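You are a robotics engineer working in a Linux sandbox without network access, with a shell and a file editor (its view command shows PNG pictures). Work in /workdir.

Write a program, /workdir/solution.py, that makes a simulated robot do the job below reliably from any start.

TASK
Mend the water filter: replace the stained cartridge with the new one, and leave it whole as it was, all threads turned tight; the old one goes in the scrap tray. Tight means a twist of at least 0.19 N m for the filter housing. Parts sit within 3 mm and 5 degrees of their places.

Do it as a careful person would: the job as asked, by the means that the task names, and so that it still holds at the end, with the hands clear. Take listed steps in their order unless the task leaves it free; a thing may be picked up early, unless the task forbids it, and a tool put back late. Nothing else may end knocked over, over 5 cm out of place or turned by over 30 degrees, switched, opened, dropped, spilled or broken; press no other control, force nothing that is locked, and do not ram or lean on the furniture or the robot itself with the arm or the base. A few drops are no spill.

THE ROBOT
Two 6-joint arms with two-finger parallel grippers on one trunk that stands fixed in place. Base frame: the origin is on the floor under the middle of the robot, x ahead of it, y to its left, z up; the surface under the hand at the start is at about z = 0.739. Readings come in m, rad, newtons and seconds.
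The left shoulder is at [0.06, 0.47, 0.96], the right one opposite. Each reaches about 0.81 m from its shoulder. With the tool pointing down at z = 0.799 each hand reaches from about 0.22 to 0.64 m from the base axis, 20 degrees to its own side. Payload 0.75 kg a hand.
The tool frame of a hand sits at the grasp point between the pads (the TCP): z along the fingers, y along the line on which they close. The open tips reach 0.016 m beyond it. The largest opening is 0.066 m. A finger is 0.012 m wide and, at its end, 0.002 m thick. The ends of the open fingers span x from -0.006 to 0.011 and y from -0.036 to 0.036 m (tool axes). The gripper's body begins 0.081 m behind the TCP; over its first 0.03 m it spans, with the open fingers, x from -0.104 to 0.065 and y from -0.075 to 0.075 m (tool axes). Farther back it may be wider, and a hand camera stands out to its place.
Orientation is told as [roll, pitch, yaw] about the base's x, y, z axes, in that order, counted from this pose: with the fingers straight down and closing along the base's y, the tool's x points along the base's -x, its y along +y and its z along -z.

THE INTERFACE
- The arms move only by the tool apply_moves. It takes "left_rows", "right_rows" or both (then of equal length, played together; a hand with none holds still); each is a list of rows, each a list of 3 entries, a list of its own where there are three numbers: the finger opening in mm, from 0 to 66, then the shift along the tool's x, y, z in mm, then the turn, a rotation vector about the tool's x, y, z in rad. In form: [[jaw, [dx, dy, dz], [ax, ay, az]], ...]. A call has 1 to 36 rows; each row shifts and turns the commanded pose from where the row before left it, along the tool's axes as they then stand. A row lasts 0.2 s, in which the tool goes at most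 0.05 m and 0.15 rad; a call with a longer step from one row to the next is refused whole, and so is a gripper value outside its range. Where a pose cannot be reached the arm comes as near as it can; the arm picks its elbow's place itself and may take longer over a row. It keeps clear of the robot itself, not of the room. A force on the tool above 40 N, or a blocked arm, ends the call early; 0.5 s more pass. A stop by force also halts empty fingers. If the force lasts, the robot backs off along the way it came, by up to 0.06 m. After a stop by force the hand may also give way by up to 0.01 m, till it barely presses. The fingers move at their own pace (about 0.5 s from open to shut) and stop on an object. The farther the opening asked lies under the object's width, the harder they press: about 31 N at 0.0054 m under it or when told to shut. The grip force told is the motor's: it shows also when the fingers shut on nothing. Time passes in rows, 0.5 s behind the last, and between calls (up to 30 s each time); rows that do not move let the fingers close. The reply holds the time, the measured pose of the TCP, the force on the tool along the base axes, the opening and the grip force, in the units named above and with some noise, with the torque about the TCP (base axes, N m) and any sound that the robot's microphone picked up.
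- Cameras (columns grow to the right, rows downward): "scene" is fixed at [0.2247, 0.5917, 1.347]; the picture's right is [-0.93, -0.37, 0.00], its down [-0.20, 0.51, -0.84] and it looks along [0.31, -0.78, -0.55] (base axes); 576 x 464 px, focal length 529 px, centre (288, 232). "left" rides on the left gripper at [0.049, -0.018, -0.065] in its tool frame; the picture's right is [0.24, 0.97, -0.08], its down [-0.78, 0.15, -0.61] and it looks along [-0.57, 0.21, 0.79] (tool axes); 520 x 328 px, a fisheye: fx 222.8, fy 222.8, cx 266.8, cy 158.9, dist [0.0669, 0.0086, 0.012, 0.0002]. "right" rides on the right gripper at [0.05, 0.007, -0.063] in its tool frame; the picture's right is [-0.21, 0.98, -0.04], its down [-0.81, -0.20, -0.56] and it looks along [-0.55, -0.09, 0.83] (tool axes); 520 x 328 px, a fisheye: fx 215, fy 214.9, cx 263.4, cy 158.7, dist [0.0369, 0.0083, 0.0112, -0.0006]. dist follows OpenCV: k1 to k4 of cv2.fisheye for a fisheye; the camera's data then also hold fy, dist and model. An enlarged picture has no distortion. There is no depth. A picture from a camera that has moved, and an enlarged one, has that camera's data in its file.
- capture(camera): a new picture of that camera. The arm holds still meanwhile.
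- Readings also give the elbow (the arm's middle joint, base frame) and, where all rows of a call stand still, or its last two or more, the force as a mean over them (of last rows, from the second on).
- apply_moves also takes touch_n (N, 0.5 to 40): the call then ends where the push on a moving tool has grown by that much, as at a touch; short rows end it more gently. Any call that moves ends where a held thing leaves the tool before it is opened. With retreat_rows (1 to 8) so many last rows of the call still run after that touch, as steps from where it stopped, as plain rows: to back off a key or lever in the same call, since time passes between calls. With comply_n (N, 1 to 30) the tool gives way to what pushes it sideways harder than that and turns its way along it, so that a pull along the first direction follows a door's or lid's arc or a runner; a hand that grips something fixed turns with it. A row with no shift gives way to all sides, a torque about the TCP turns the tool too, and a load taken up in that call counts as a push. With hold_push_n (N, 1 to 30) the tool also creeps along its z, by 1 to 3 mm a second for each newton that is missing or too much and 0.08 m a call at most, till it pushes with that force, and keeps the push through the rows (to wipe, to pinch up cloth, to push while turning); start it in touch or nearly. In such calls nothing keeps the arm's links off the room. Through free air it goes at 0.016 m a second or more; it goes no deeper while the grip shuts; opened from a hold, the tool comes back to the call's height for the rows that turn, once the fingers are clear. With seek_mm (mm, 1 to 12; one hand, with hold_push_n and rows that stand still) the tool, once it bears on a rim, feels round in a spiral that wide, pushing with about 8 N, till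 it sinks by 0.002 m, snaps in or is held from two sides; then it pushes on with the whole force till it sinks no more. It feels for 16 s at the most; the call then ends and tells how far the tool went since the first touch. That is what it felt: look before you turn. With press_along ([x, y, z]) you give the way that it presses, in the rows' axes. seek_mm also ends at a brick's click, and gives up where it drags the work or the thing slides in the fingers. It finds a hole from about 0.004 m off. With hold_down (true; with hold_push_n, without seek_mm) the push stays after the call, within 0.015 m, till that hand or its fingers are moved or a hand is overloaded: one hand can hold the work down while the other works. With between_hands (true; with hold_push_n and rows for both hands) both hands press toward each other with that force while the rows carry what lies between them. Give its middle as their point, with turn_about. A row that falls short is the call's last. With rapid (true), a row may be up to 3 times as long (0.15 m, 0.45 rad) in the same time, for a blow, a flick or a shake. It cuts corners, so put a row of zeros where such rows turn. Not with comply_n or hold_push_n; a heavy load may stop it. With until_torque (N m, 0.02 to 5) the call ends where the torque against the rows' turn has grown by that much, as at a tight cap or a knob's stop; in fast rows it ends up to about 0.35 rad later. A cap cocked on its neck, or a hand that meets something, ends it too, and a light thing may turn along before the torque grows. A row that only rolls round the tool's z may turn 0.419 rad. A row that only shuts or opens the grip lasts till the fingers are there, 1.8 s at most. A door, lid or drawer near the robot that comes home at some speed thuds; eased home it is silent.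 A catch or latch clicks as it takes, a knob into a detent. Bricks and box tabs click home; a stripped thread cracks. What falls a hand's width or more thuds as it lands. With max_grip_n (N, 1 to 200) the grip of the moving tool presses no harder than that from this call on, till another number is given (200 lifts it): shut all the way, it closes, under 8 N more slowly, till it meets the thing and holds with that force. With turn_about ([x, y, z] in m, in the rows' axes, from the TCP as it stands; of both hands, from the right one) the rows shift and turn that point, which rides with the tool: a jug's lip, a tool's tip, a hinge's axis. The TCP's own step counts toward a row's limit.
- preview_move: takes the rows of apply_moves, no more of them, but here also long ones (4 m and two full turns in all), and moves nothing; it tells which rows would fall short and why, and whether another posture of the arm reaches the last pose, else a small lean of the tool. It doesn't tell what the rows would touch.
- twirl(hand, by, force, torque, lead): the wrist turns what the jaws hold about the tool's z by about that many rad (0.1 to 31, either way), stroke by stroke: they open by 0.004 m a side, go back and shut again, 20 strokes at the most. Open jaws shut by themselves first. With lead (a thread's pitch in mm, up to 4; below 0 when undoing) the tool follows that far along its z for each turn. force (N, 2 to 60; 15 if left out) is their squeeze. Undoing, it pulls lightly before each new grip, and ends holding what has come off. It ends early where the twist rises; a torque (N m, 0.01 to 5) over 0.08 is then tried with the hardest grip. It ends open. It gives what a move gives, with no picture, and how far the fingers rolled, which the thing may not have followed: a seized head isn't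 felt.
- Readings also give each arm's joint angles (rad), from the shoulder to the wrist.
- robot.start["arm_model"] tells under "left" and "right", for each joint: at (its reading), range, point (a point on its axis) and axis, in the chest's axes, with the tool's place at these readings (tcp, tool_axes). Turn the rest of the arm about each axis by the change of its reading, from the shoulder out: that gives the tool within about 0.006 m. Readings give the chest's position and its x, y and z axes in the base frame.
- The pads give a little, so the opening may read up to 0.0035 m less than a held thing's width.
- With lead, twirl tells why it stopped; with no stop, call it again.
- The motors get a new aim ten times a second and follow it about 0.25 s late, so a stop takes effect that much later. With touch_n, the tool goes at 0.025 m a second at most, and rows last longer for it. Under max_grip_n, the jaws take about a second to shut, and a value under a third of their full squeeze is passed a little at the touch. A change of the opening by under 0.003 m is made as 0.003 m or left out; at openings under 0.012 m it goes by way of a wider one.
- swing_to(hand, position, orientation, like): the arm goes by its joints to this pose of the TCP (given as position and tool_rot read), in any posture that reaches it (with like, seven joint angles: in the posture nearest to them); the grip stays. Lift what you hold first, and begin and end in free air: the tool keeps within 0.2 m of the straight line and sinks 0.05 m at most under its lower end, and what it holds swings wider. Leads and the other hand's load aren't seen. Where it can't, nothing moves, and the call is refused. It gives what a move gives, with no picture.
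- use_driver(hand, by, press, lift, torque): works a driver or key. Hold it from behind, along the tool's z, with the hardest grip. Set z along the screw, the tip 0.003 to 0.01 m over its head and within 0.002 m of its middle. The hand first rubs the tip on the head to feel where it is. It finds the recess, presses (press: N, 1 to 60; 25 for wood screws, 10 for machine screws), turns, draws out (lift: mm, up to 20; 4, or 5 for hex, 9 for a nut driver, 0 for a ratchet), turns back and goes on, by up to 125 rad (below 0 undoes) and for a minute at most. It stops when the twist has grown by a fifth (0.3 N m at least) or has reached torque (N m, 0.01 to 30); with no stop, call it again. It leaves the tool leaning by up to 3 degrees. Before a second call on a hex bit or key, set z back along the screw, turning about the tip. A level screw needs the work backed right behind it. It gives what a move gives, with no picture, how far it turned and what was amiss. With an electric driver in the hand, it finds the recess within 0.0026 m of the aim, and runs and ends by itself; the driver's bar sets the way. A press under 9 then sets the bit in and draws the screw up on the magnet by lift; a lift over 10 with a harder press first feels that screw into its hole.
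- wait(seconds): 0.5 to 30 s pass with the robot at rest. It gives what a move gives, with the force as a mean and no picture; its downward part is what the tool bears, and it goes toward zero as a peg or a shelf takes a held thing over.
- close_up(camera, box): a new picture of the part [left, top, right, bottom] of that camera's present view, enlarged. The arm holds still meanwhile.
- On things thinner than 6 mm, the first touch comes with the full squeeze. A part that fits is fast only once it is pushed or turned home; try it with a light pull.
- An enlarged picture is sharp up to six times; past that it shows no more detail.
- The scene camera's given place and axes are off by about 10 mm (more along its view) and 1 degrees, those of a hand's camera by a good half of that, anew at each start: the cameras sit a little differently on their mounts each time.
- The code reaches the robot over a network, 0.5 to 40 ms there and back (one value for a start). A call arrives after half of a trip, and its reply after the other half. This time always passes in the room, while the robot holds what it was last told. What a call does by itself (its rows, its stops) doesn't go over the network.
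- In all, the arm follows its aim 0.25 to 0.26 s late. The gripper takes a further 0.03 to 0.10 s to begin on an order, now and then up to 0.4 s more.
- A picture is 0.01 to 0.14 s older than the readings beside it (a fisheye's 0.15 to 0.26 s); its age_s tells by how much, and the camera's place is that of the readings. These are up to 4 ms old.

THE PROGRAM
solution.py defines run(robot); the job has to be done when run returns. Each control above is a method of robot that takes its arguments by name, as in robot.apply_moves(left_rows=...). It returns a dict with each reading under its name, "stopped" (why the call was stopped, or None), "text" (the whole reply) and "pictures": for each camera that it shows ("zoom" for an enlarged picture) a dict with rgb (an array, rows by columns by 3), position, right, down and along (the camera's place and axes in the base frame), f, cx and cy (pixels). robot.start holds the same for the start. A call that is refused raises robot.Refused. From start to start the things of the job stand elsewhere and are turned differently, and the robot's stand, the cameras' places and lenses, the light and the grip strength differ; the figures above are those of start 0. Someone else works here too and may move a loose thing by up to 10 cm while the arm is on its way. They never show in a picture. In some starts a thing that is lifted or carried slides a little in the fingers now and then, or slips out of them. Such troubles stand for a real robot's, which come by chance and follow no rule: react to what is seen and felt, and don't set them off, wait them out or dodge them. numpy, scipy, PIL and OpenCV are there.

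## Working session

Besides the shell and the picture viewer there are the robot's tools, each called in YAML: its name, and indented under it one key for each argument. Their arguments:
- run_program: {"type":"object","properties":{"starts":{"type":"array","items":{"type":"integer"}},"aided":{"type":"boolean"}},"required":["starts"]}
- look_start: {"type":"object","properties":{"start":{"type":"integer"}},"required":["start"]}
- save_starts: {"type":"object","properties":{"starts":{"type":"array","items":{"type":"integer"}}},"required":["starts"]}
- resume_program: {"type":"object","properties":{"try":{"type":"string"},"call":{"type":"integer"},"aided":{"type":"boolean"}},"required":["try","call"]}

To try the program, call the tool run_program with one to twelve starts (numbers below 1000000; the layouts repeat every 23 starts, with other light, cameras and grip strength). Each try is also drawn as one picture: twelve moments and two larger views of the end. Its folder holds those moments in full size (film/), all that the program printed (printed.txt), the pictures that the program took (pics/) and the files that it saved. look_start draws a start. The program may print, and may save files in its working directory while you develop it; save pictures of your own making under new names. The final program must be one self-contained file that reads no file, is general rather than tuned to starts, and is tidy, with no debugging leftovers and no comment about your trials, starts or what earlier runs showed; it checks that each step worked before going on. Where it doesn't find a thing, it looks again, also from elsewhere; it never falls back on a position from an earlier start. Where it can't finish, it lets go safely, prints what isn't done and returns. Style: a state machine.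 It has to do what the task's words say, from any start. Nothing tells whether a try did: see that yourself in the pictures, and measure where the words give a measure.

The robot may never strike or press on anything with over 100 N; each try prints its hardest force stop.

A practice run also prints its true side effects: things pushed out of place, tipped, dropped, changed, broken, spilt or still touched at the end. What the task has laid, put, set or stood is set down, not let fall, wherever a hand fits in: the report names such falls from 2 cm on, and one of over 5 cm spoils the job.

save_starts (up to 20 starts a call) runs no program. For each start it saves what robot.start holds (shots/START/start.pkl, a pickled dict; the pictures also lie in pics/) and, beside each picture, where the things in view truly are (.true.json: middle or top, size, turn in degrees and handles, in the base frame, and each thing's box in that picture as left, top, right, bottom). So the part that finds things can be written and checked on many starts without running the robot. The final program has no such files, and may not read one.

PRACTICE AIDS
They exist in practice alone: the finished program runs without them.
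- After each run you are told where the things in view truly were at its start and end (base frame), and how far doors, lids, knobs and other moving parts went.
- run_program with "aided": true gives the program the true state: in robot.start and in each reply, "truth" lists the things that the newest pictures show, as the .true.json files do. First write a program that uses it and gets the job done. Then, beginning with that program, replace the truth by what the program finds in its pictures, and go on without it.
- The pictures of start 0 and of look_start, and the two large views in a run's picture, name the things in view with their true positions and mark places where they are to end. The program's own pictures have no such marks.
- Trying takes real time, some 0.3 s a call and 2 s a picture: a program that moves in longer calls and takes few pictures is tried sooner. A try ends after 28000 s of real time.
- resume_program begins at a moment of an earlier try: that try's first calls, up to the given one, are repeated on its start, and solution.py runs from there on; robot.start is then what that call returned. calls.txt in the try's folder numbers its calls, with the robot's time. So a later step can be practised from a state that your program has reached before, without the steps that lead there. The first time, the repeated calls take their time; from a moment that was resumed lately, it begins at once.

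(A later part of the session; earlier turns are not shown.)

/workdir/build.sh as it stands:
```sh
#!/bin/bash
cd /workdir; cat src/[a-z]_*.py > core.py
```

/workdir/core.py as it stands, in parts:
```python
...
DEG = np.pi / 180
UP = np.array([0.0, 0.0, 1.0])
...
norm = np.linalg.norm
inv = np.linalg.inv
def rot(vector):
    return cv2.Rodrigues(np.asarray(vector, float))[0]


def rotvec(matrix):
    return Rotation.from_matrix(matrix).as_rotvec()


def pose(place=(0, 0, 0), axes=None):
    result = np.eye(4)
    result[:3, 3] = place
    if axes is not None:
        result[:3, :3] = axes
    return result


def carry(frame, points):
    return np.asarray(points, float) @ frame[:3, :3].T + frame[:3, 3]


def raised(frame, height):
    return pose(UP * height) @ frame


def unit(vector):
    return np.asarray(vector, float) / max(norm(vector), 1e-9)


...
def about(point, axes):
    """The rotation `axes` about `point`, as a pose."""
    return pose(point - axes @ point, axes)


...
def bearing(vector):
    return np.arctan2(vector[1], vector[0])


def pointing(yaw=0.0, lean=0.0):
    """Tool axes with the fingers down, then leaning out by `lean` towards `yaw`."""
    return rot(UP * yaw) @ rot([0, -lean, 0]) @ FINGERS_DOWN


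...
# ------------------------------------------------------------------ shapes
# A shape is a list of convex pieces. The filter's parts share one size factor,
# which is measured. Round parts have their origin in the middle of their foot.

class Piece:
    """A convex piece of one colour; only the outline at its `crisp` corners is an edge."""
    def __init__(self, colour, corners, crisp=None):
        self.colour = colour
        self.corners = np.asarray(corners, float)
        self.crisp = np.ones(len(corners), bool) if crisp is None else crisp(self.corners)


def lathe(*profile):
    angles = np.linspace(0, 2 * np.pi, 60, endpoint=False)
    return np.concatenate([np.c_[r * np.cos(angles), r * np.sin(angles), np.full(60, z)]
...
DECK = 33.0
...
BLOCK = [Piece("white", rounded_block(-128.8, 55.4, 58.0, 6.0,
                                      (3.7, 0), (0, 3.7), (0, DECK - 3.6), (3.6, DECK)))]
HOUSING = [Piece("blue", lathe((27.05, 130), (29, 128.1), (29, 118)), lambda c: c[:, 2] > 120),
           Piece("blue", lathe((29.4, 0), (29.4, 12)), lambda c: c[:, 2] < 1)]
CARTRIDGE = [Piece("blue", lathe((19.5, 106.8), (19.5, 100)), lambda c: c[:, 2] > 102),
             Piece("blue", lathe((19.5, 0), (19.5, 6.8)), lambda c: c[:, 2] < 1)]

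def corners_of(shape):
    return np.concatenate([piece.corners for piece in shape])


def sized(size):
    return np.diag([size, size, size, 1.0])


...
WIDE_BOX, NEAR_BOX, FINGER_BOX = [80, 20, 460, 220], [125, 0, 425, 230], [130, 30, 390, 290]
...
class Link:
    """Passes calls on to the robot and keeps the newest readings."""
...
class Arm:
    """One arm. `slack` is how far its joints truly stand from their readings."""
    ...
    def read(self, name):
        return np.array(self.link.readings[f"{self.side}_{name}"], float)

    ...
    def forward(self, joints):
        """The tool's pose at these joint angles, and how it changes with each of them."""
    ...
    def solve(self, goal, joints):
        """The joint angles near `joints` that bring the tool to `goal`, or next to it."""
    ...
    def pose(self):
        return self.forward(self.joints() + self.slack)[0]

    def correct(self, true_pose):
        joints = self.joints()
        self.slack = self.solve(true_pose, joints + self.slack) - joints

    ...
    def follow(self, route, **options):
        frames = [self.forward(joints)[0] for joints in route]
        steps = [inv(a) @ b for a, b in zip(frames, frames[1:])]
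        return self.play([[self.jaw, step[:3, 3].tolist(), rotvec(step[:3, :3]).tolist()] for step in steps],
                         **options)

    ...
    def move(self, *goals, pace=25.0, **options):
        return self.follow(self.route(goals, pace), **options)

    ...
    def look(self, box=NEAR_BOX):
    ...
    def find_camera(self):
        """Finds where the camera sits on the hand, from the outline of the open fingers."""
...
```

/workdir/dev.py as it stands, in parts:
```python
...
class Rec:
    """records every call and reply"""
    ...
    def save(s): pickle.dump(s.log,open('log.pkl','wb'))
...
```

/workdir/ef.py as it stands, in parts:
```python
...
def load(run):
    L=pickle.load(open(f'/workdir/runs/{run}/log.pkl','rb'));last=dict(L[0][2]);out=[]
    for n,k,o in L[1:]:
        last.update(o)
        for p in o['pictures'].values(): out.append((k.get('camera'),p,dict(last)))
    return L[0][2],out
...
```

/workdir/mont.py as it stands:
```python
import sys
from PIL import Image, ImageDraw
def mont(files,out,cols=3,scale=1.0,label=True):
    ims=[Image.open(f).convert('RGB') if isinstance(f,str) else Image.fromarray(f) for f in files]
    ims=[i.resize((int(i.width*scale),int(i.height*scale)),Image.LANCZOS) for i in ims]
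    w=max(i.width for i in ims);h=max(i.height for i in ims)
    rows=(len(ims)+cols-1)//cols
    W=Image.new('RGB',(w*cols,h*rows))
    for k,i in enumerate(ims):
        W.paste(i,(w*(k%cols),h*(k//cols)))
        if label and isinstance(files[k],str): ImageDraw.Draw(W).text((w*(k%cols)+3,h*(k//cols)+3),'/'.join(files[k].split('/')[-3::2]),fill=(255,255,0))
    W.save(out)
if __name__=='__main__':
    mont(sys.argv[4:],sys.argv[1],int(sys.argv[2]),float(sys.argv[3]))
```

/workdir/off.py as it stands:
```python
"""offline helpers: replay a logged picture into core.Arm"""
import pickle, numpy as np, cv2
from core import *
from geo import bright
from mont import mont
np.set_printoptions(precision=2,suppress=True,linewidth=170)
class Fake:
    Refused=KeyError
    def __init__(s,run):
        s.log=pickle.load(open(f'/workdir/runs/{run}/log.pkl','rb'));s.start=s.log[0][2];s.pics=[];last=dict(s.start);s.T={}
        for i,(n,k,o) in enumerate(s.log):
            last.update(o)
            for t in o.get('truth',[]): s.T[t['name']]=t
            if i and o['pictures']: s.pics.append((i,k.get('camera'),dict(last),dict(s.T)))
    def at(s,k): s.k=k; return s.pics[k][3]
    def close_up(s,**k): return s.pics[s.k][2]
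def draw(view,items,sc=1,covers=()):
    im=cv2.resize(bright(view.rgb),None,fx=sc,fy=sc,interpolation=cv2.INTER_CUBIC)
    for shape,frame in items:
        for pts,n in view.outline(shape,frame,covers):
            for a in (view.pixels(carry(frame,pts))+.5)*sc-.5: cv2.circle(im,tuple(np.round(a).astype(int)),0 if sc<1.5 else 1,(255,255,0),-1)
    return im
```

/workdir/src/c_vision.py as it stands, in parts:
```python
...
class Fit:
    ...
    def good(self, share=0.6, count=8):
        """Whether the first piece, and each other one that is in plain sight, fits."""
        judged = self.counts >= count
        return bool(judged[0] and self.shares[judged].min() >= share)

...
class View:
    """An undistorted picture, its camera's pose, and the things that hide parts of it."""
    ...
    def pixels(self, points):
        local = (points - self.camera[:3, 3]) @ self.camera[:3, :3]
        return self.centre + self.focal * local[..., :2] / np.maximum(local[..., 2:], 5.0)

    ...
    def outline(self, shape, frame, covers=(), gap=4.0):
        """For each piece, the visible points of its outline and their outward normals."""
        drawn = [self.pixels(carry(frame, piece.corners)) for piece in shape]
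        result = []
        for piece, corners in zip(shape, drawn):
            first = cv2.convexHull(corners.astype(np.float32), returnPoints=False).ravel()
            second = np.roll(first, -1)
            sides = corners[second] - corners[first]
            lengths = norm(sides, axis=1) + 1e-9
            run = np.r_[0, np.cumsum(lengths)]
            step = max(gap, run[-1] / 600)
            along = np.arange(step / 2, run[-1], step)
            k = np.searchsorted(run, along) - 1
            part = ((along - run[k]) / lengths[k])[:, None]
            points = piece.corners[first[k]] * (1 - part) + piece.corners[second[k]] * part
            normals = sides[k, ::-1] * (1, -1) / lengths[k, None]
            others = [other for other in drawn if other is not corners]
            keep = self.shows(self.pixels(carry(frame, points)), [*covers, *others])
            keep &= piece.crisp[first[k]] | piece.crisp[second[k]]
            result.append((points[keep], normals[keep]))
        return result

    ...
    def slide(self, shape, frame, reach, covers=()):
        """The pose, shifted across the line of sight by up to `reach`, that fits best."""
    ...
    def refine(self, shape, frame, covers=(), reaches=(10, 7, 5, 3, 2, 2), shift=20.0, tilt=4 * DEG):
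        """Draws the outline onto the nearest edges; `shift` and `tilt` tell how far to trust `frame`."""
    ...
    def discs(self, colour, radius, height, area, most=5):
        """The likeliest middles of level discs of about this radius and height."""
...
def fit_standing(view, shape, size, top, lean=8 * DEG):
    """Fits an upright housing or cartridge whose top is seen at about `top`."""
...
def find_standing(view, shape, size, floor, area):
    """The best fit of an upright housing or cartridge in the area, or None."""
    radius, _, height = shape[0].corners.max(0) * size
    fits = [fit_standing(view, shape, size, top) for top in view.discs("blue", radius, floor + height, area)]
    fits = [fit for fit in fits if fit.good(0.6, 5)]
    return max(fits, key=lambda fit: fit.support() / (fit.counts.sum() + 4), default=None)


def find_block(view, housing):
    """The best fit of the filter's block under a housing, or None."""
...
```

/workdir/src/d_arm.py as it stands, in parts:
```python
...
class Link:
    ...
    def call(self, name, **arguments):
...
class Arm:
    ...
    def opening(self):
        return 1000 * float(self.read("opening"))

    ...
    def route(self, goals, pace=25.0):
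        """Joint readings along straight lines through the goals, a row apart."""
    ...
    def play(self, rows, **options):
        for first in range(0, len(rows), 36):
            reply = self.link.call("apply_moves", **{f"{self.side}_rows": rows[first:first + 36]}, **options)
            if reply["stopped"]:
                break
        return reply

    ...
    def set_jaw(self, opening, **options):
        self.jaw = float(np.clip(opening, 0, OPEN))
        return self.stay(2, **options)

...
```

```bash
cd /workdir; python3 - <<'E'
s=open('src/c_vision.py').read()
s=s.replace("for piece, corners in zip(shape, drawn):","for rank, (piece, corners) in enumerate(zip(shape, drawn)):")
s=s.replace("others = [other for other in drawn if other is not corners]","in_front = [np.concatenate(drawn[:rank])] if rank else []")
s=s.replace("[*covers, *others]","[*covers, *in_front]")
open('src/c_vision.py','w').write(s)
s=open('src/b_shapes.py').read()
s=s.replace("# A shape is a list of convex pieces. The filter's parts share one size factor,\n# which is measured. Round parts","# A shape is a list of convex pieces, front to back. The filter's parts share one\n# size factor, which is measured. Round parts")
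s=s.replace('''else crisp(self.corners)
''','''else crisp(self.corners)

    def lifted(self, height):
        return Piece(self.colour, self.corners + UP * height, lambda _: self.crisp)
''')
s=s.replace('''

def corners_of''','''CLOSED_FILTER = [piece.lifted(DECK + 0.3) for piece in HOUSING] + BLOCK


def corners_of''')
open('src/b_shapes.py','w').write(s)
E
cat > src/e_calib.py <<'E'
# ------------------------------------------------------------- calibration

OFFSET_SPREAD = np.array([0.5, 1.0, 1.5, 3.0, 3.0, 4.0]) * DEG
PLAY_SPREAD = np.array([0.7, 0.2, 0.3, 0.4, 0.4, 1.0]) * DEG


def rigid(frame):
    """A shape's pose without its size factor."""
    return pose(frame[:3, 3], frame[:3, :3] / norm(frame[:3, 0]))


def calibrate(arm, sightings, filter_pose, size):
    """The filter's pose and size, and the arm's mean slack, that explain all sightings.

    A sighting holds the joint readings and the camera's pose in the filter's own
    unscaled frame.
    """
    def unpack(x):
        return pose(x[:3], rot(UP * x[3])), x[4], x[5:]

    def misses(x):
        frame, factor, offsets = unpack(x)
        result = [offsets / OFFSET_SPREAD]
        for joints, camera in sightings:
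            hand = frame @ pose(factor * camera[:3, 3], camera[:3, :3]) @ inv(arm.mount)
            expected, slopes = arm.forward(joints + offsets)
            miss = np.r_[hand[:3, 3] - expected[:3, 3], 200 * rotvec(hand[:3, :3] @ expected[:3, :3].T)]
            scatter = (slopes * PLAY_SPREAD ** 2) @ slopes.T + np.eye(6)
            result.append(np.linalg.solve(np.linalg.cholesky(scatter), miss))
        return np.concatenate(result)

    start = np.r_[filter_pose[:3, 3], bearing(filter_pose[:3, 0]), size, np.zeros(6)]
    return unpack(least_squares(misses, start, loss="soft_l1", f_scale=2.0, x_scale="jac").x)


E
./build.sh
cat > exp.py <<'E'
import sys; sys.path.insert(0,'/workdir')
from dev import Rec
from core import *
import pickle
np.set_printoptions(precision=2,suppress=True,linewidth=170)
class X:
    def __init__(s,robot):
        s.rb=Rec(robot); s.link=Link(s.rb); s.A=Arm(s.link,'right'); s.L=Arm(s.link,'left'); s.size=1.03
    def truth(s,n):
        for _,_,o in s.rb.log[::-1]:
            for t in o.get('truth',[]):
                if t['name']==n: return t
    def survey(s):
        A,L=s.A,s.L
        L.move(pose((340,220,1060),pointing(-0.3,0.3)))
        A.move(pose((330,-170,1080),pointing(0,0.3)))
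        assert A.find_camera() and L.find_camera()
        v=A.look(WIDE_BOX)
        h=find_standing(v,HOUSING,s.size,774,(200,700,-420,150)); b=find_block(v,h.pose); f=v.refine(CLOSED_FILTER,b.pose,reaches=(4,3,2,2))
        S=[(A.joints(),rigid(inv(f.pose)@v.camera))]; v0=v
        for d,yaw,lean in (((-40,-30,110),.4,.2),((-50,0,60),-.2,.2),((0,-40,60),.9,.1),((0,0,45),.5,0)):
            F,size,A.slack=calibrate(A,S,f.pose,s.size) if len(S)>1 else (pose(f.pose[:3,3],rot(UP*bearing(f.pose[:3,0]))),s.size,A.slack)
            A.move(pose(F[:3,3]+UP*163*size+d,pointing(yaw,lean)))
            v=A.look(); x,y,z=F[:3,3]
            h=find_standing(v,HOUSING,size,z+34,(x-100,x+100,y-100,y+100))
            g=h.pose@pose(-UP*DECK,rot(UP*(bearing(F[:3,0])-bearing(h.pose[:3,0]))))
            f=v.refine(CLOSED_FILTER,g); S.append((A.joints(),rigid(inv(f.pose)@v.camera)))
        s.F,s.size,A.slack=calibrate(A,S,f.pose,s.size); s.mean=A.slack.copy()
        t=s.truth('water filter');h=s.truth('filter housing')
        v0.camera=rigid(s.F@sized(s.size)@S[0][1]); c=find_standing(v0,CARTRIDGE,s.size,s.F[2,3],(180,700,-480,150)); s.new=c.pose
        print('F',s.F[:3,3],bearing(s.F[:3,0])/DEG,'size',s.size,'slack',A.slack/DEG,'true',h['centre'][:2],t['foot_top_z'][0],t['yaw'],(t['size'][0]+t['size'][2]+h['size'][2])/.5505,'new',c.pose[:3,3])
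    def fix(s,shape=CLOSED_FILTER,reach=15):
        A=s.A; v=A.look(); g=v.slide(shape,s.F@sized(s.size),reach); f=v.refine(shape,g)
        if not f.good(): print('bad fix',f.shares,f.counts)
        A.correct(s.F@inv(rigid(f.pose))@A.pose()); return A.pose()
E
cat > solution.py <<'E'
import sys; sys.path.insert(0,'/workdir')
from exp import *
def run(robot):
    x=X(robot);A=x.A
    try:
        x.survey();x.fix();H=[]
        for j in range(6):
            for d in [1]*4+[-1]*8+[1]*8+[-4]:
                q=A.joints();e=np.eye(6)[j]*d*DEG*(.2 if j==1 else .3 if j==2 else .4 if j<5 else .6)
                A.follow([q,q+e]);x.fix();H.append((j,e[j],A.joints(),A.slack.copy()))
        pickle.dump(H,open('H.pkl','wb'))
    finally: x.rb.save()
E
```

```text
(no output)
```

run_program:
  starts: [4,7]
  aided: true

```text
start 4: the program ran to its end; ended at 111 s after 266 calls; force stops 0; side effects: none; picture: runs/007_start4/film.png
truly, at the start (base frame, m): new cartridge middle [0.551, -0.317, 0.797], turned -87.0 degrees; filter housing middle [0.43, -0.136, 0.847], turned -104.0 degrees; stained cartridge middle [0.43, -0.136, 0.833], turned -104.0 degrees; scrap top [0.546, 0.155, 0.742], turned -92.0 degrees; water filter middle [0.455, -0.074, 0.843], turned -104.0 degrees; scrap tray middle [0.546, 0.155, 0.756], turned -92.0 degrees
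truly, at the end (base frame, m): new cartridge middle [0.551, -0.317, 0.797], turned -87.0 degrees; filter housing middle [0.43, -0.136, 0.847], turned -104.0 degrees; stained cartridge middle [0.43, -0.136, 0.833], turned -104.0 degrees; scrap top [0.546, 0.155, 0.742], turned -92.0 degrees; water filter middle [0.455, -0.074, 0.843], turned -104.0 degrees; scrap tray middle [0.546, 0.155, 0.756], turned -92.0 degrees; leaflet middle [0.779, -0.044, 0.866], turned -97.0 degrees; thrust collar middle [0.475, 0.477, 0.743], turned -125.0 degrees; top nut middle [0.539, 0.444, 0.747], turned -51.0 degrees
F [ 429.65 -126.06  729.  ] -102.28606083225664 size 1.1257331945823372 slack [ 0.    0.25  0.06  2.04 -0.71 -4.27] true [0.43, -0.136] 0.738 -104.0 1.1080835603996366 new [ 525.07 -288.87  777.48]
bad fix [1.   0.56 0.98] [ 76  18 135]
bad fix [1.   0.58 0.98] [ 77  19 133]
bad fix [1.   0.55 0.98] [ 72  20 133]
bad fix [1.   0.53 0.98] [ 74  19 135]
bad fix [1.   0.55 0.98] [ 75  20 136]
bad fix [1.   0.58 0.99] [ 84  19 133]
bad fix [1.   0.58 1.  ] [ 84  19 133]

start 7: the program ran to its end; ended at 113 s after 266 calls; force stops 0; side effects: none; picture: runs/007_start7/film.png
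truly, at the start (base frame, m): new cartridge middle [0.457, -0.209, 0.792], turned 117.0 degrees; filter housing middle [0.414, -0.119, 0.836], turned -86.0 degrees; stained cartridge middle [0.414, -0.119, 0.824], turned -86.0 degrees; scrap top [0.497, 0.196, 0.744], turned -82.0 degrees; water filter middle [0.417, -0.06, 0.833], turned -86.0 degrees; scrap tray middle [0.497, 0.196, 0.758], turned -82.0 degrees; leaflet middle [0.717, 0.037, 0.882], turned -83.0 degrees
truly, at the end (base frame, m): new cartridge middle [0.457, -0.209, 0.792], turned 117.0 degrees; filter housing middle [0.414, -0.119, 0.836], turned -86.0 degrees; stained cartridge middle [0.414, -0.119, 0.824], turned -86.0 degrees; scrap top [0.497, 0.196, 0.744], turned -82.0 degrees; water filter middle [0.417, -0.06, 0.833], turned -86.0 degrees; leaflet middle [0.717, 0.037, 0.882], turned -83.0 degrees; scrap tray middle [0.497, 0.196, 0.758], turned -82.0 degrees; top nut middle [0.438, 0.416, 0.749], turned -59.0 degrees; thrust collar middle [0.413, 0.509, 0.745], turned -60.0 degrees; crank grip middle [0.489, 0.497, 0.758], turned -96.0 degrees
F [ 416.68 -116.14  730.77] -84.60532900211616 size 0.9837877953529461 slack [ 0.    0.46  0.45  0.02 -0.99  1.27] true [0.414, -0.119] 0.74 -86.0 0.9754768392370573 new [ 457.49 -205.79  733.11]
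```

```bash
cd /workdir; python3 - <<'E'
import pickle,numpy as np
np.set_printoptions(precision=2,suppress=True,linewidth=200,floatmode='fixed',sign=' ')
for s in (4,7):
    H=pickle.load(open(f'runs/007_start{s}/H.pkl','rb'))
    for j in range(6):
        h=[a for a in H if a[0]==j][:-1];q=np.degrees([a[2] for a in h]);sl=np.degrees([a[3] for a in h]);c=np.degrees(np.cumsum([a[1] for a in h]))
        print(s,j,'mot-cmd',(q[:,j]-c-(q[:,j]-c).mean())[3:]);print('    slack  ',(sl[:,j]-sl[:,j].mean())[3:],'others sd',sl.std(0))
E
```

```text
4 0 mot-cmd [-0.08  0.25  0.14  0.15  0.18  0.11  0.04  0.04  0.07 -0.11 -0.15 -0.02 -0.09 -0.01 -0.07 -0.04 -0.06]
    slack   [-0.17  0.12  0.28  0.23  0.19  0.25  0.32  0.26  0.22 -0.15 -0.15 -0.24 -0.15 -0.21 -0.12 -0.16 -0.12] others sd [ 0.20  0.06  0.11  0.03  0.10  0.06]
4 1 mot-cmd [-0.68 -0.41 -0.20 -0.00  0.18  0.39  0.59  0.77  1.01  0.80  0.60  0.34  0.13 -0.11 -0.26 -0.47 -0.61]
    slack   [-0.23 -0.01 -0.02 -0.03 -0.01 -0.02 -0.02 -0.00 -0.03 -0.02 -0.02  0.04  0.04  0.08  0.04  0.05 -0.00] others sd [ 0.01  0.06  0.07  0.03  0.08  0.02]
4 2 mot-cmd [-0.09  0.21  0.42  0.23  0.06  0.36  0.43  0.14  0.42  0.06 -0.12 -0.05 -0.15 -0.49 -0.25 -0.49 -0.53]
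    slack   [-0.02  0.12  0.15  0.16  0.22  0.05  0.01  0.07  0.04 -0.08 -0.12 -0.09 -0.24  0.07 -0.02  0.00  0.10] others sd [ 0.01  0.05  0.14  0.03  0.11  0.02]
4 3 mot-cmd [-0.32  0.08  0.10  0.17  0.28  0.12  0.10  0.21  0.30 -0.10 -0.07 -0.05 -0.03 -0.03  0.02 -0.07 -0.06]
    slack   [-0.03  0.02  0.19  0.16  0.11  0.29  0.22  0.18  0.10  0.04 -0.02 -0.24 -0.15 -0.17 -0.26  0.05 -0.17] others sd [ 0.02  0.04  0.06  0.17  0.06  0.05]
4 4 mot-cmd [-0.47  0.10  0.34  0.54  0.32  0.62  0.44  0.41  0.44 -0.41 -0.33 -0.13 -0.01 -0.46 -0.27  0.01 -0.39]
    slack   [ 0.09  0.01  0.14  0.12  0.04 -0.02  0.23  0.29  0.17  0.10  0.04 -0.16 -0.59  0.09 -0.17 -0.26  0.03] others sd [ 0.02  0.04  0.09  0.04  0.20  0.04]
4 5 mot-cmd [ 0.06  0.13  0.32  0.12  0.32  0.24  0.30  0.33  0.02 -0.18  0.13 -0.06 -0.25 -0.28 -0.25 -0.16 -0.19]
    slack   [-0.12  0.26  0.10  0.36  0.12  0.36  0.23  0.15  0.28 -0.04 -0.50 -0.21 -0.08 -0.07 -0.08 -0.26 -0.21] others sd [ 0.00  0.02  0.04  0.01  0.05  0.22]
7 0 mot-cmd [-0.23  0.15  0.10  0.36  0.24  0.11  0.44  0.27  0.24 -0.13 -0.14  0.01 -0.17 -0.16 -0.15 -0.09 -0.25]
    slack   [-0.10  0.11  0.32  0.20  0.24  0.40  0.15  0.24  0.29  0.02 -0.21 -0.32 -0.10 -0.12 -0.13 -0.20 -0.13] others sd [ 0.22  0.05  0.12  0.07  0.14  0.08]
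7 1 mot-cmd [-0.67 -0.38 -0.27 -0.07  0.15  0.42  0.61  0.77  1.02  0.76  0.57  0.40  0.15 -0.03 -0.18 -0.45 -0.65]
    slack   [-0.26 -0.03  0.06  0.06  0.05 -0.02 -0.04  0.03 -0.03  0.04  0.03 -0.01  0.05  0.03 -0.02  0.06  0.05] others sd [ 0.03  0.07  0.06  0.04  0.11  0.03]
7 2 mot-cmd [-0.38 -0.10  0.15  0.43  0.05  0.06 -0.15  0.06  0.37  0.12 -0.24 -0.34 -0.27  0.20 -0.05 -0.02 -0.03]
    slack   [-0.07  0.03  0.04 -0.00  0.46  0.15  0.26  0.15  0.06  0.00  0.06 -0.04 -0.28 -0.28 -0.04 -0.02 -0.14] others sd [ 0.02  0.03  0.17  0.07  0.18  0.03]
7 3 mot-cmd [-0.26  0.21  0.09  0.39  0.34  0.28  0.17  0.46  0.06 -0.00 -0.10 -0.21 -0.19 -0.23 -0.35  0.01 -0.33]
    slack   [-0.10  0.04  0.25  0.09  0.10  0.15  0.36  0.07  0.48 -0.19 -0.21 -0.07 -0.16 -0.08 -0.00 -0.35  0.01] others sd [ 0.02  0.03  0.09  0.20  0.12  0.04]
7 4 mot-cmd [-0.42  0.10  0.52  0.50  0.58  0.74  0.47  0.12  0.52  0.12 -0.00 -0.45 -0.28 -0.62 -0.35 -0.44  0.03]
    slack   [ 0.02 -0.08 -0.01  0.08  0.04  0.06  0.37  0.31  0.10  0.11 -0.11  0.00 -0.11  0.06 -0.11  0.07 -0.53] others sd [ 0.02  0.03  0.10  0.05  0.18  0.03]
7 5 mot-cmd [-0.19  0.36  0.21  0.13  0.48  0.18  0.59  0.27  0.42 -0.18 -0.19 -0.33 -0.14 -0.18 -0.23 -0.33 -0.00]
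    slack   [-0.25  0.24  0.27  0.25  0.18  0.51  0.26  0.09  0.08  0.05 -0.20 -0.04 -0.25 -0.15 -0.30 -0.06 -0.43] others sd [ 0.02  0.03  0.06  0.06  0.08  0.23]
```

```bash
cd /workdir; cat >> exp.py <<'E'
    def show(s,tag,r=None,A=None):
        A=A or s.A
        print(tag,s.link.readings['t'],'p',A.pose()[:3,3]-s.F[:3,3],'f',A.read('force'),'tq',A.read('torque'),'o',round(A.opening(),1),A.read('grip_force'),'q6',round(A.joints()[5],2),
          '' if r is None else [l for l in r['text'].split('\n') if not l.startswith(('left_','right_','chest','t:'))])
    def tr(s,*names):
        for n in names:
            t=s.truth(n); print('   true',n,t['centre'],t['yaw'],t['tilt'],t['foot_top_z'])
    def settle(s,goal,A=None):
        A=A or s.A
        q=A.joints(); g=A.solve(goal,q+A.slack)-A.slack
        dn=A.solve(raised(goal,-10),g+A.slack)-A.slack-g
        sg=np.where(np.arange(6)%3==0,1,np.sign(dn)); sg[5]=1
        back=g-sg*np.array([1.2,3.2,1.6,1.5,2.0,1.5])*DEG
        up=q.copy();up[1]=back[1]
        return A.follow([q,up,back,back,(back+g)/2,(back+5*g)/6,g,g])
    def servo(s,goal,shape=CLOSED_FILTER,tol=0.6,n=6):
        for i in range(n):
            s.settle(goal);p=s.fix(shape);e=inv(goal)@p;a=rotvec(e[:3,:3])/DEG
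            print('  servo',e[:3,3],a)
            if norm(e[:2,3])<tol and norm(a[:2])<.6: break
E
cat > solution.py <<'E'
import sys; sys.path.insert(0,'/workdir')
from exp import *
def run(robot):
    x=X(robot);A=x.A
    try:
        x.survey();x.fix()
        top=x.F[:3,3]+UP*163.3*x.size;yaw=bearing(top-A.shoulder);R=pointing(yaw)
        g=pose(top-R[:,0]*1.0,R)
        A.move(raised(g,26));x.servo(raised(g,26))
        r=A.move(raised(g,-8),pace=4);x.show('down',r);print(inv(g)@x.fix())
        r=A.set_jaw(0,max_grip_n=20);x.show('grip',r)
        pickle.dump((x.F,x.size,A.slack,A.mount,x.L.mount),open('/workdir/st_%d.pkl'%round(x.size*10),'wb'))
        for i in range(6):
            r=x.link.call('twirl',hand='right',by=-3.0,force=25,lead=-3.0);x.show('twirl',r)
            x.rb.capture(camera='right');x.tr('filter housing','water filter')
            if A.read('grip_force')>5: break
    finally: x.rb.save()
E
```

```text
(no output)
```

run_program:
  starts: [4,7]
  aided: true

```text
start 4: the program crashed; ended at 11 s after 11 calls; force stops 0; side effects: none; picture: runs/008_start4/film.png
truly, at the start (base frame, m): new cartridge middle [0.551, -0.317, 0.797], turned -87.0 degrees; filter housing middle [0.43, -0.136, 0.847], turned -104.0 degrees; stained cartridge middle [0.43, -0.136, 0.833], turned -104.0 degrees; scrap top [0.546, 0.155, 0.742], turned -92.0 degrees; water filter middle [0.455, -0.074, 0.843], turned -104.0 degrees; scrap tray middle [0.546, 0.155, 0.756], turned -92.0 degrees
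truly, at the end (base frame, m): new cartridge middle [0.551, -0.317, 0.797], turned -87.0 degrees; filter housing middle [0.43, -0.136, 0.847], turned -104.0 degrees; stained cartridge middle [0.43, -0.136, 0.833], turned -104.0 degrees; scrap top [0.546, 0.155, 0.742], turned -92.0 degrees; water filter middle [0.455, -0.074, 0.843], turned -104.0 degrees; scrap tray middle [0.546, 0.155, 0.756], turned -92.0 degrees; leaflet middle [0.779, -0.044, 0.866], turned -97.0 degrees; thrust collar middle [0.475, 0.477, 0.743], turned -125.0 degrees; top nut middle [0.539, 0.444, 0.747], turned -51.0 degrees
Traceback (most recent call last):
  File "solution.py", line 6, in run
    x.survey();x.fix()
    ~~~~~~~~^^
  File "/workdir/exp.py", line 26, in survey
    g=h.pose@pose(-UP*DECK,rot(UP*(bearing(F[:3,0])-bearing(h.pose[:3,0]))))
      ^^^^^^
AttributeError: 'NoneType' object has no attribute 'pose'

start 7: the program ran to its end; ended at 199 s after 42 calls; force stops 0; side effects: wf housing is still touched; picture: runs/008_start7/film.png
truly, at the start (base frame, m): new cartridge middle [0.457, -0.209, 0.792], turned 117.0 degrees; filter housing middle [0.414, -0.119, 0.836], turned -86.0 degrees; stained cartridge middle [0.414, -0.119, 0.824], turned -86.0 degrees; scrap top [0.497, 0.196, 0.744], turned -82.0 degrees; water filter middle [0.417, -0.06, 0.833], turned -86.0 degrees; scrap tray middle [0.497, 0.196, 0.758], turned -82.0 degrees; leaflet middle [0.717, 0.037, 0.882], turned -83.0 degrees
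truly, at the end (base frame, m): new cartridge middle [0.457, -0.209, 0.792], turned 117.0 degrees; filter housing middle [0.417, -0.119, 0.847], turned 72.0 degrees; stained cartridge middle [0.413, -0.12, 0.83], turned -77.0 degrees; scrap top [0.497, 0.196, 0.744], turned -82.0 degrees; water filter middle [0.41, -0.064, 0.836], turned -82.0 degrees; scrap tray middle [0.497, 0.196, 0.758], turned -82.0 degrees; leaflet middle [0.717, 0.037, 0.882], turned -83.0 degrees; top nut middle [0.438, 0.416, 0.749], turned -59.0 degrees; thrust collar middle [0.413, 0.509, 0.745], turned -60.0 degrees; crank grip middle [0.489, 0.497, 0.758], turned -96.0 degrees
0.57 -0.02 -0.72  0.15] true [0.414, -0.119] 0.74 -86.0 0.9754768392370573 new [ 462.79 -202.69  731.64]
  servo [ 0.59 -2.85  0.62] [ 0.38 -0.48 -0.6 ]
  servo [-0.5   0.55  0.42] [-0.23  0.17  0.36]
  servo [-0.53  0.85 -0.31] [ 0.17 -0.06 -0.44]
  servo [ 0.84 -0.24  0.49] [0.06 0.1  0.48]
  servo [ 0.24 -1.19  0.32] [-0.18 -0.24 -0.33]
  servo [-0.17 -0.96  1.07] [-0.01  0.31  0.28]
down 28.2 p [  0.39   2.41 158.51] f [0.3 0.1 1.7] tq [-0.1   0.04  0.  ] o 65.9 0.2 q6 0.0 ["right joints allow a turn about the tool's z of: [2.967, -2.967]"]
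[[ 1.   -0.    0.   -1.04]
 [ 0.    1.    0.    1.58]
 [-0.   -0.    1.    4.52]
 [ 0.    0.    0.    1.  ]]
grip 29.6 p [  0.85   1.75 157.76] f [ 0.  -0.9  1.6] tq [-0.06 -0.07 -0.01] o 56.3 20.4 q6 0.0 ["right joints allow a turn about the tool's z of: [2.967, -2.967]"]
twirl 59.4 p [ -2.45  -1.65 158.56] f [-1.1 -1.8 -1.1] tq [ 0.07 -0.05  0.02] o 65.9 0.0 q6 -0.92 ['fingers rolled: -3.002', 'strokes: 4']
   true filter housing [0.414, -0.119, 0.837] 88.0 0 [0.774, 0.901]
   true water filter [0.417, -0.06, 0.833] -86.0 0 [0.74, 0.926]
twirl 78.4 p [  0.34  -1.67 158.94] f [-1.5 -1.5 -0.2] tq [ 0.09 -0.03 -0.02] o 65.9 0.0 q6 -1.81 ['fingers rolled: -3.002', 'strokes: 3']
   true filter housing [0.414, -0.119, 0.839] -102.0 0 [0.775, 0.902]
   true water filter [0.417, -0.06, 0.833] -86.0 0 [0.74, 0.926]
twirl 107.0 p [ -0.53  -0.09 161.22] f [2.7 2.  0.7] tq [-0.02  0.1   0.  ] o 65.9 0.0 q6 -1.62 ['fingers rolled: -3.002', 'strokes: 3']
   true filter housing [0.414, -0.119, 0.84] 68.0 0 [0.776, 0.904]
   true water filter [0.417, -0.06, 0.833] -86.0 0 [0.74, 0.926]
twirl 125.1 p [ -0.53  -1.02 162.71] f [ 1.4  0.1 -0.9] tq [ 0.09 -0.05  0.  ] o 65.9 0.1 q6 -2.51 ['fingers rolled: -3.002', 'strokes: 2']
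   true filter housing [0.413, -0.119, 0.841] -122.0 0 [0.778, 0.905]
   true water filter [0.417, -0.061, 0.833] -86.0 0 [0.74, 0.926]
twirl 167.1 p [ -1.75   7.11 164.29] f [-0.2 -1.3 -0.7] tq [ 0.06 -0.03  0.  ] o 65.9 0.0 q6 -2.98 ['fingers rolled: -3.002', 'strokes: 4']
   true filter housing [0.405, -0.122, 0.841] 48.0 0 [0.778, 0.905]
   true water filter [0.41, -0.063, 0.833] -88.0 0 [0.74, 0.926]
twirl 199.4 p [-26.17   0.96 173.69] f [-5.3 -3.1 -0.9] tq [ 0.05 -0.09 -0.04] o 0.0 25.8 q6 -2.65 ['fingers rolled: -2.81', 'strokes: 3', 'stopped: the grip shut on nothing']
   true filter housing [0.417, -0.119, 0.847] 72.0 12 [0.776, 0.917]
   true water filter [0.41, -0.064, 0.836] -82.0 5 [0.738, 0.935]
```

View /workdir/runs/008_start7/film.png

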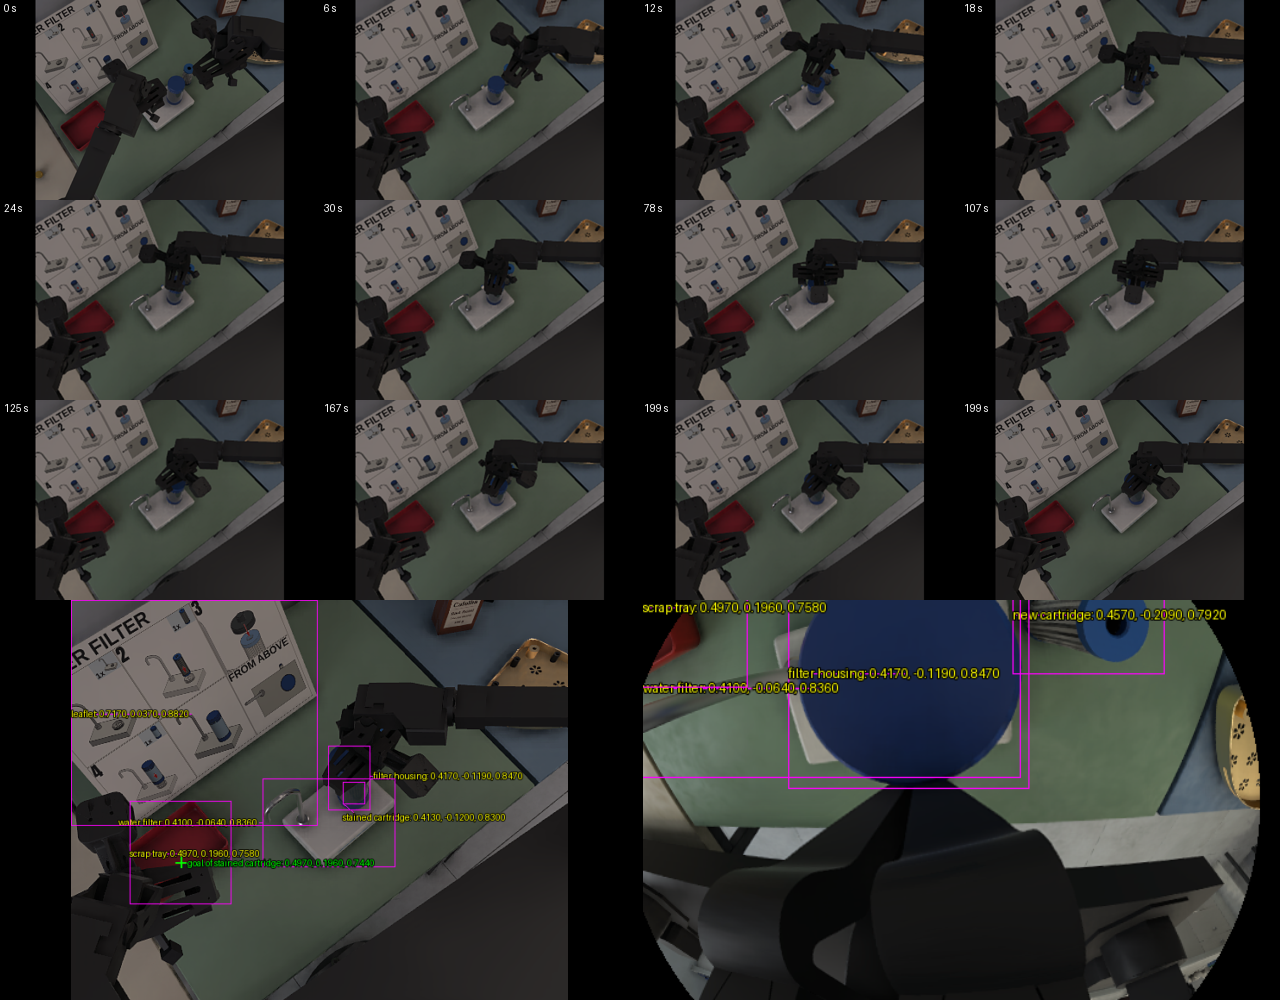

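```bash
cd /workdir; cat > t2.py <<'E'
from off import *
F=Fake('008_start4');link=Link(F);A=Arm(link,'right');F.at(0);A.find_camera();F.at(-1);v=A.look()
ims=[]
for top in v.discs('blue',29*1.1,0.919*1000,(330,530,-230,-30)):
    f=fit_standing(v,HOUSING,1.1,top);print(top,f.shares,f.counts);ims.append(draw(v,[(HOUSING,f.pose)],2)[200:800,200:800])
mont(ims[:1],'/tmp/a.png',1,1)
E
python3 t2.py; ls runs/008_start7/film
```

```text
[ 431.02 -139.62  919.  ] [1.   0.62] [47 26]
[ 420.46 -160.44  909.79] [0.02 0.  ] [126   0]
[ 443.3  -152.59  904.53] [0.03 0.48] [58 23]
[ 462.03 -121.62  898.75] [1.   0.62] [47 26]
[ 418.08 -136.35  939.25] [0.02 0.5 ] [53 26]
00_0s.png
01_6s.png
02_12s.png
03_18s.png
04_24s.png
05_30s.png
06_78s.png
07_107s.png
08_125s.png
09_167s.png
10_199s.png
11_199s.png
```

View /tmp/a.png

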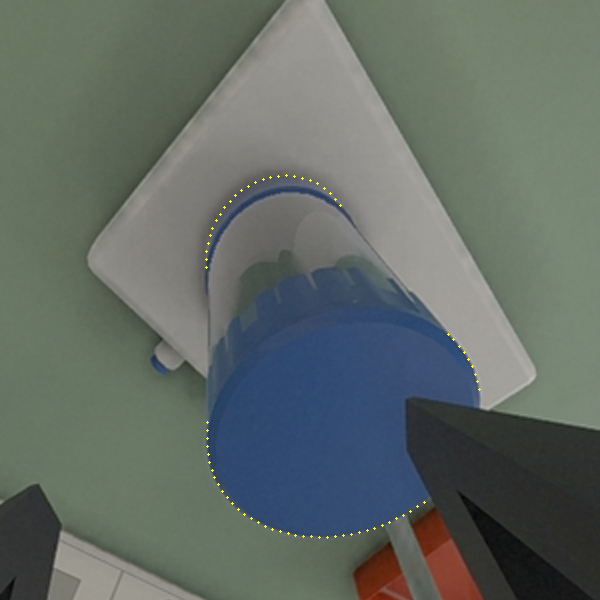

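```bash
cd /workdir; python3 - <<'E'
s=open('exp.py').read()
s=s[:s.index("    def settle")]
s+='''    def settle(s,goal,A=None):
        A=A or s.A
        q=A.joints(); g=A.solve(goal,q+A.slack)-A.slack
        back=g-np.array([1.2,3.0,1.6,1.5,-2.0,1.5])*DEG
        return A.follow([q,(q+back)/2,back,back]+[back+(g-back)*k for k in (.3,.55,.7,.8,.87,.93,.97,1,1)])
    def servo(s,goal,shape=CLOSED_FILTER,tol=0.8,n=4):
        for i in range(n):
            s.settle(goal);p=s.fix(shape);e=inv(goal)@p;a=rotvec(e[:3,:3])/DEG
            print('  servo',e[:3,3],a)
            if norm(e[:2,3])<tol and norm(a[:2])<.6: break
    def roll(s,to,step=.3):
        A=s.A;d=to-A.joints()[5];n=int(abs(d)/step)+1
        return A.play([[A.jaw,[0,0,0],[0,0,d/n]]]*n)
    def lower(s,depth,step=3,lag=4):
        A=s.A;p0=A.pose();route=[A.joints()];done=0
        while done<depth:
            done+=step;q=A.solve(raised(p0,-done),route[-1]+A.slack)-A.slack;A.follow([route[-1],q]);route.append(q)
            l=A.pose()[2,3]-p0[2,3]+done;print(f'{done}:{l:.1f}/{A.read("force")[2]}',end=' ')
            if l>lag: break
        print()
    def lean(s,hand,pivot):
        A=s.A;ax=np.cross(unit((pivot-A.shoulder)*(1,1,0)),UP)
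        for a in np.arange(0,25,.25)*DEG:
            h=about(pivot,rot(ax*a))@hand
            if norm(carry(h,-UP*200)-A.shoulder)<595: break
        return h
'''
open('exp.py','w').write(s)
s=open('src/c_vision.py').read()
s=s.replace("fit.good(0.6, 5)","fit.good(0.4, 5)")
open('src/c_vision.py','w').write(s)
E
./build.sh
cat > solution.py <<'E'
import sys; sys.path.insert(0,'/workdir')
from exp import *
def run(robot):
    x=X(robot);A=x.A
    try:
        x.survey();x.fix();S=x.size;O=x.F[:3,3]
        top=O+UP*163.3*S;yaw=bearing(top-A.shoulder);R=pointing(yaw)
        A.move(pose(top+UP*30,R));x.roll(2.9)
        R2=pointing(bearing(-A.pose()[:3,0]));g=pose(top-R2[:,0]*0.5,R2)
        x.fix(reach=25);x.servo(raised(g,26))
        r=A.move(raised(g,-10),pace=4);x.show('down',r);print((inv(g)@x.fix())[:3,3])
        for to in (-2.9,-2.9,0):
            r=A.set_jaw(0,max_grip_n=25);x.show('grip')
            for t in np.arange(1.45,to-.01,-1.45):
                r=x.roll(t,.2);x.show('roll')
            A.look();x.tr('filter housing','water filter')
            if to: A.set_jaw(66);x.roll(2.9)
        p=x.fix(BLOCK);cap=O+UP*143*S
        A.move(raised(p,20),pace=4);x.show('up');A.look();x.tr('filter housing','water filter')
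        A.move(*[x.lean(raised(p,h),cap) for h in range(30,151,10)],pace=6);x.show('up');A.look();x.tr('filter housing','water filter','centring cap')
        spot=np.array([330,-330,O[2]]);d=pose(spot-O)@about(O,rot(UP*(bearing(spot-A.shoulder)-yaw)))@p
        A.move(raised(d,150),raised(d,-10));A.look();x.lower(45);A.look();A.set_jaw(66);A.move(raised(d,10),pace=5);A.look();x.tr('filter housing');A.move(raised(d,80))
        def around(h):
            for d,y,lean in (((-100,0,h+30),0,0),((-120,-60,h),.5,.5),((0,-80,h+20),1.5,0),((0,0,h+30),yaw,0)):
                A.move(pose(O+d,pointing(y,lean)));x.fix(BLOCK,20)
        around(160*S)
        g=pose(cap-R[:,0]*2,R);x.servo(raised(g,36),BLOCK);A.move(raised(g,10),pace=4);A.look()
        A.set_jaw(0,max_grip_n=15);x.show('cap');A.look();A.move(raised(g,50),pace=4);x.show('cap up');A.look();x.tr('centring cap','stained cartridge')
        spot=np.array([290,-220,O[2]]);R3=pointing(bearing(spot-A.shoulder));d=pose(spot+UP*20,R3)
        A.move(raised(d,190),raised(d,25));A.look();x.lower(45);A.look();x.tr('centring cap');A.set_jaw(66);A.move(raised(d,40),pace=5);A.look();x.tr('centring cap');A.move(raised(d,190))
        around(150*S)
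        g=pose(O+UP*140*S-R[:,0]*2,R);x.servo(raised(g,26),BLOCK);A.move(raised(g,-10),pace=4);A.look()
        A.set_jaw(0,max_grip_n=20);x.show('cart');A.move(raised(g,30),pace=3);x.show('cart up');A.look();x.tr('water filter','stained cartridge')
        spot=np.array([300,-30,O[2]]);R3=pointing(bearing(spot-A.shoulder));d=pose(spot+UP*(107*S-10),R3)
        A.move(raised(d,80),raised(d,25));A.look();x.lower(45);A.set_jaw(66);A.move(raised(d,50),pace=5);A.look();x.tr('stained cartridge');A.move(raised(d,100))
        around(150*S)
        A.move(pose(O+UP*110,pointing(0)));A.look()
        u=View(x.rb.start['pictures']['scene']).pixels(np.array([O+UP*35,[290,-220,O[2]+10]]))
        for a,b in u: x.rb.close_up(camera='scene',box=[int(a-45),int(b-36),int(a+45),int(b+36)])
    finally: x.rb.save()
E
```

```text
(no output)
```

run_program:
  starts: [0]
  aided: true

```text
start 0: the program ran to its end; ended at 182 s after 158 calls; force stops 0; side effects: none; picture: runs/009_start0/film.png
truly, at the start (base frame, m): new cartridge middle [0.537, -0.31, 0.793], turned -6.0 degrees; filter housing middle [0.458, -0.142, 0.838], turned -104.0 degrees; stained cartridge middle [0.458, -0.142, 0.826], turned -104.0 degrees; scrap top [0.566, 0.132, 0.743], turned -92.0 degrees; water filter middle [0.481, -0.087, 0.835], turned -104.0 degrees; scrap tray middle [0.566, 0.132, 0.757], turned -92.0 degrees
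truly, at the end (base frame, m): new cartridge middle [0.537, -0.31, 0.793], turned -6.0 degrees; centring cap middle [0.301, -0.217, 0.75], turned -98.0 degrees; filter housing middle [0.341, -0.326, 0.804], turned -8.0 degrees; stained cartridge middle [0.316, -0.02, 0.793], turned -83.0 degrees; scrap top [0.566, 0.132, 0.743], turned -92.0 degrees; water filter middle [0.48, -0.087, 0.835], turned -105.0 degrees; scrap tray middle [0.566, 0.132, 0.757], turned -92.0 degrees; leaflet middle [0.777, 0.004, 0.865], turned -92.0 degrees; top nut middle [0.442, 0.422, 0.749], turned -125.0 degrees
16  -2.18 153.26] f [ 1.  -0.9  0.1] tq [ 0.22 -0.33  0.  ] o 57.4 24.7 q6 1.45 
roll 61.2 p [ -0.53  -0.17 153.55] f [ 0.  -1.4  4.2] tq [ 0.15 -0.09 -0.05] o 57.3 24.3 q6 0.01 
   true filter housing [0.456, -0.143, 0.844] 4.0 1 [0.778, 0.91]
   true water filter [0.481, -0.087, 0.835] -104.0 0 [0.739, 0.93]
up 63.0 p [ -5.09  -3.2  160.43] f [-1.9 -2.  -2.8] tq [ 0.1  -0.02 -0.02] o 57.3 24.6 q6 -0.0 
   true filter housing [0.453, -0.145, 0.851] 5.0 3 [0.785, 0.918]
   true water filter [0.481, -0.087, 0.835] -104.0 0 [0.739, 0.93]
up 69.2 p [ -3.18  -0.87 312.49] f [-4.8 -3.7 -3.9] tq [ 0.07 -0.07 -0.01] o 57.3 24.2 q6 0.01 
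   true filter housing [0.456, -0.142, 1.003] 4.0 6 [0.935, 1.072]
   true water filter [0.481, -0.087, 0.835] -104.0 0 [0.739, 0.93]
   true centring cap [0.459, -0.142, 0.882] -105.0 0 [0.871, 0.894]
3:-0.4/0.5 6:-0.5/0.8 9:0.0/0.4 12:-0.3/1.1 15:0.2/0.2 18:-0.7/0.9 21:-0.0/-0.1 24:-0.4/0.4 27:0.1/0.2 30:2.5/6.9 33:4.6/14.2 
   true filter housing [0.341, -0.326, 0.804] -8.0 0 [0.739, 0.869]
  servo [-4.06 -1.66 -4.65] [ 0.04 -0.31  0.62]
  servo [0.39 0.6  1.55] [-0.21  0.14  0.02]
cap 104.7 p [  2.02   2.69 154.26] f [2.2 1.2 8. ] tq [-0.15  0.07  0.  ] o 47.3 14.2 q6 -0.05 
cap up 107.2 p [ -2.27  -0.39 174.1 ] f [ 1.4  0.4 -1.4] tq [ 0.02 -0.09  0.  ] o 47.3 14.6 q6 -0.06 
   true centring cap [0.454, -0.145, 0.903] -105.0 1 [0.891, 0.914]
   true stained cartridge [0.458, -0.142, 0.826] -104.0 0 [0.772, 0.879]
3:-0.8/0.7 6:-0.9/0.9 9:-1.0/1.7 12:-0.4/0.4 15:-0.4/1.1 18:-0.6/0.7 21:-0.8/1.1 24:-0.4/1.2 27:-1.2/1.8 30:-0.5/1.2 33:-1.1/0.7 36:-0.4/3.1 39:2.2/12.5 42:2.4/12.7 45:3.3/18.4 
   true centring cap [0.301, -0.217, 0.75] -98.0 0 [0.739, 0.762]
   true centring cap [0.301, -0.217, 0.75] -98.0 0 [0.739, 0.762]
  servo [-4.41  1.33 -2.55] [-0.48  0.52  1.35]
  servo [-1.88 -0.73 -2.29] [ 0.07 -0.3  -0.05]
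  servo [0.15 0.7  0.69] [ 0.32 -0.17 -0.23]
cart 149.0 p [  0.24   2.32 128.99] f [-1.3 -1.3  0.9] tq [ 0.08 -0.16  0.03] o 39.4 18.8 q6 -0.05 
cart up 152.3 p [ -2.98  -1.25 151.33] f [-0.3  0.9 -2.8] tq [ 0.07 -0.06 -0.03] o 39.3 18.4 q6 -0.06 
   true water filter [0.48, -0.087, 0.835] -105.0 0 [0.739, 0.93]
   true stained cartridge [0.456, -0.144, 0.848] -105.0 4 [0.793, 0.903]
3:-0.4/0.8 6:-0.8/0.9 9:-0.3/0.1 12:0.7/0.6 15:0.4/0.6 18:0.3/0.4 21:0.9/0.6 24:0.5/0.3 27:0.3/0.9 30:1.4/-0.4 33:1.0/-0.1 36:0.8/1.3 39:0.8/0.4 42:0.8/-0.3 45:2.9/1.4 
   true stained cartridge [0.316, -0.02, 0.793] -83.0 0 [0.739, 0.846]
```

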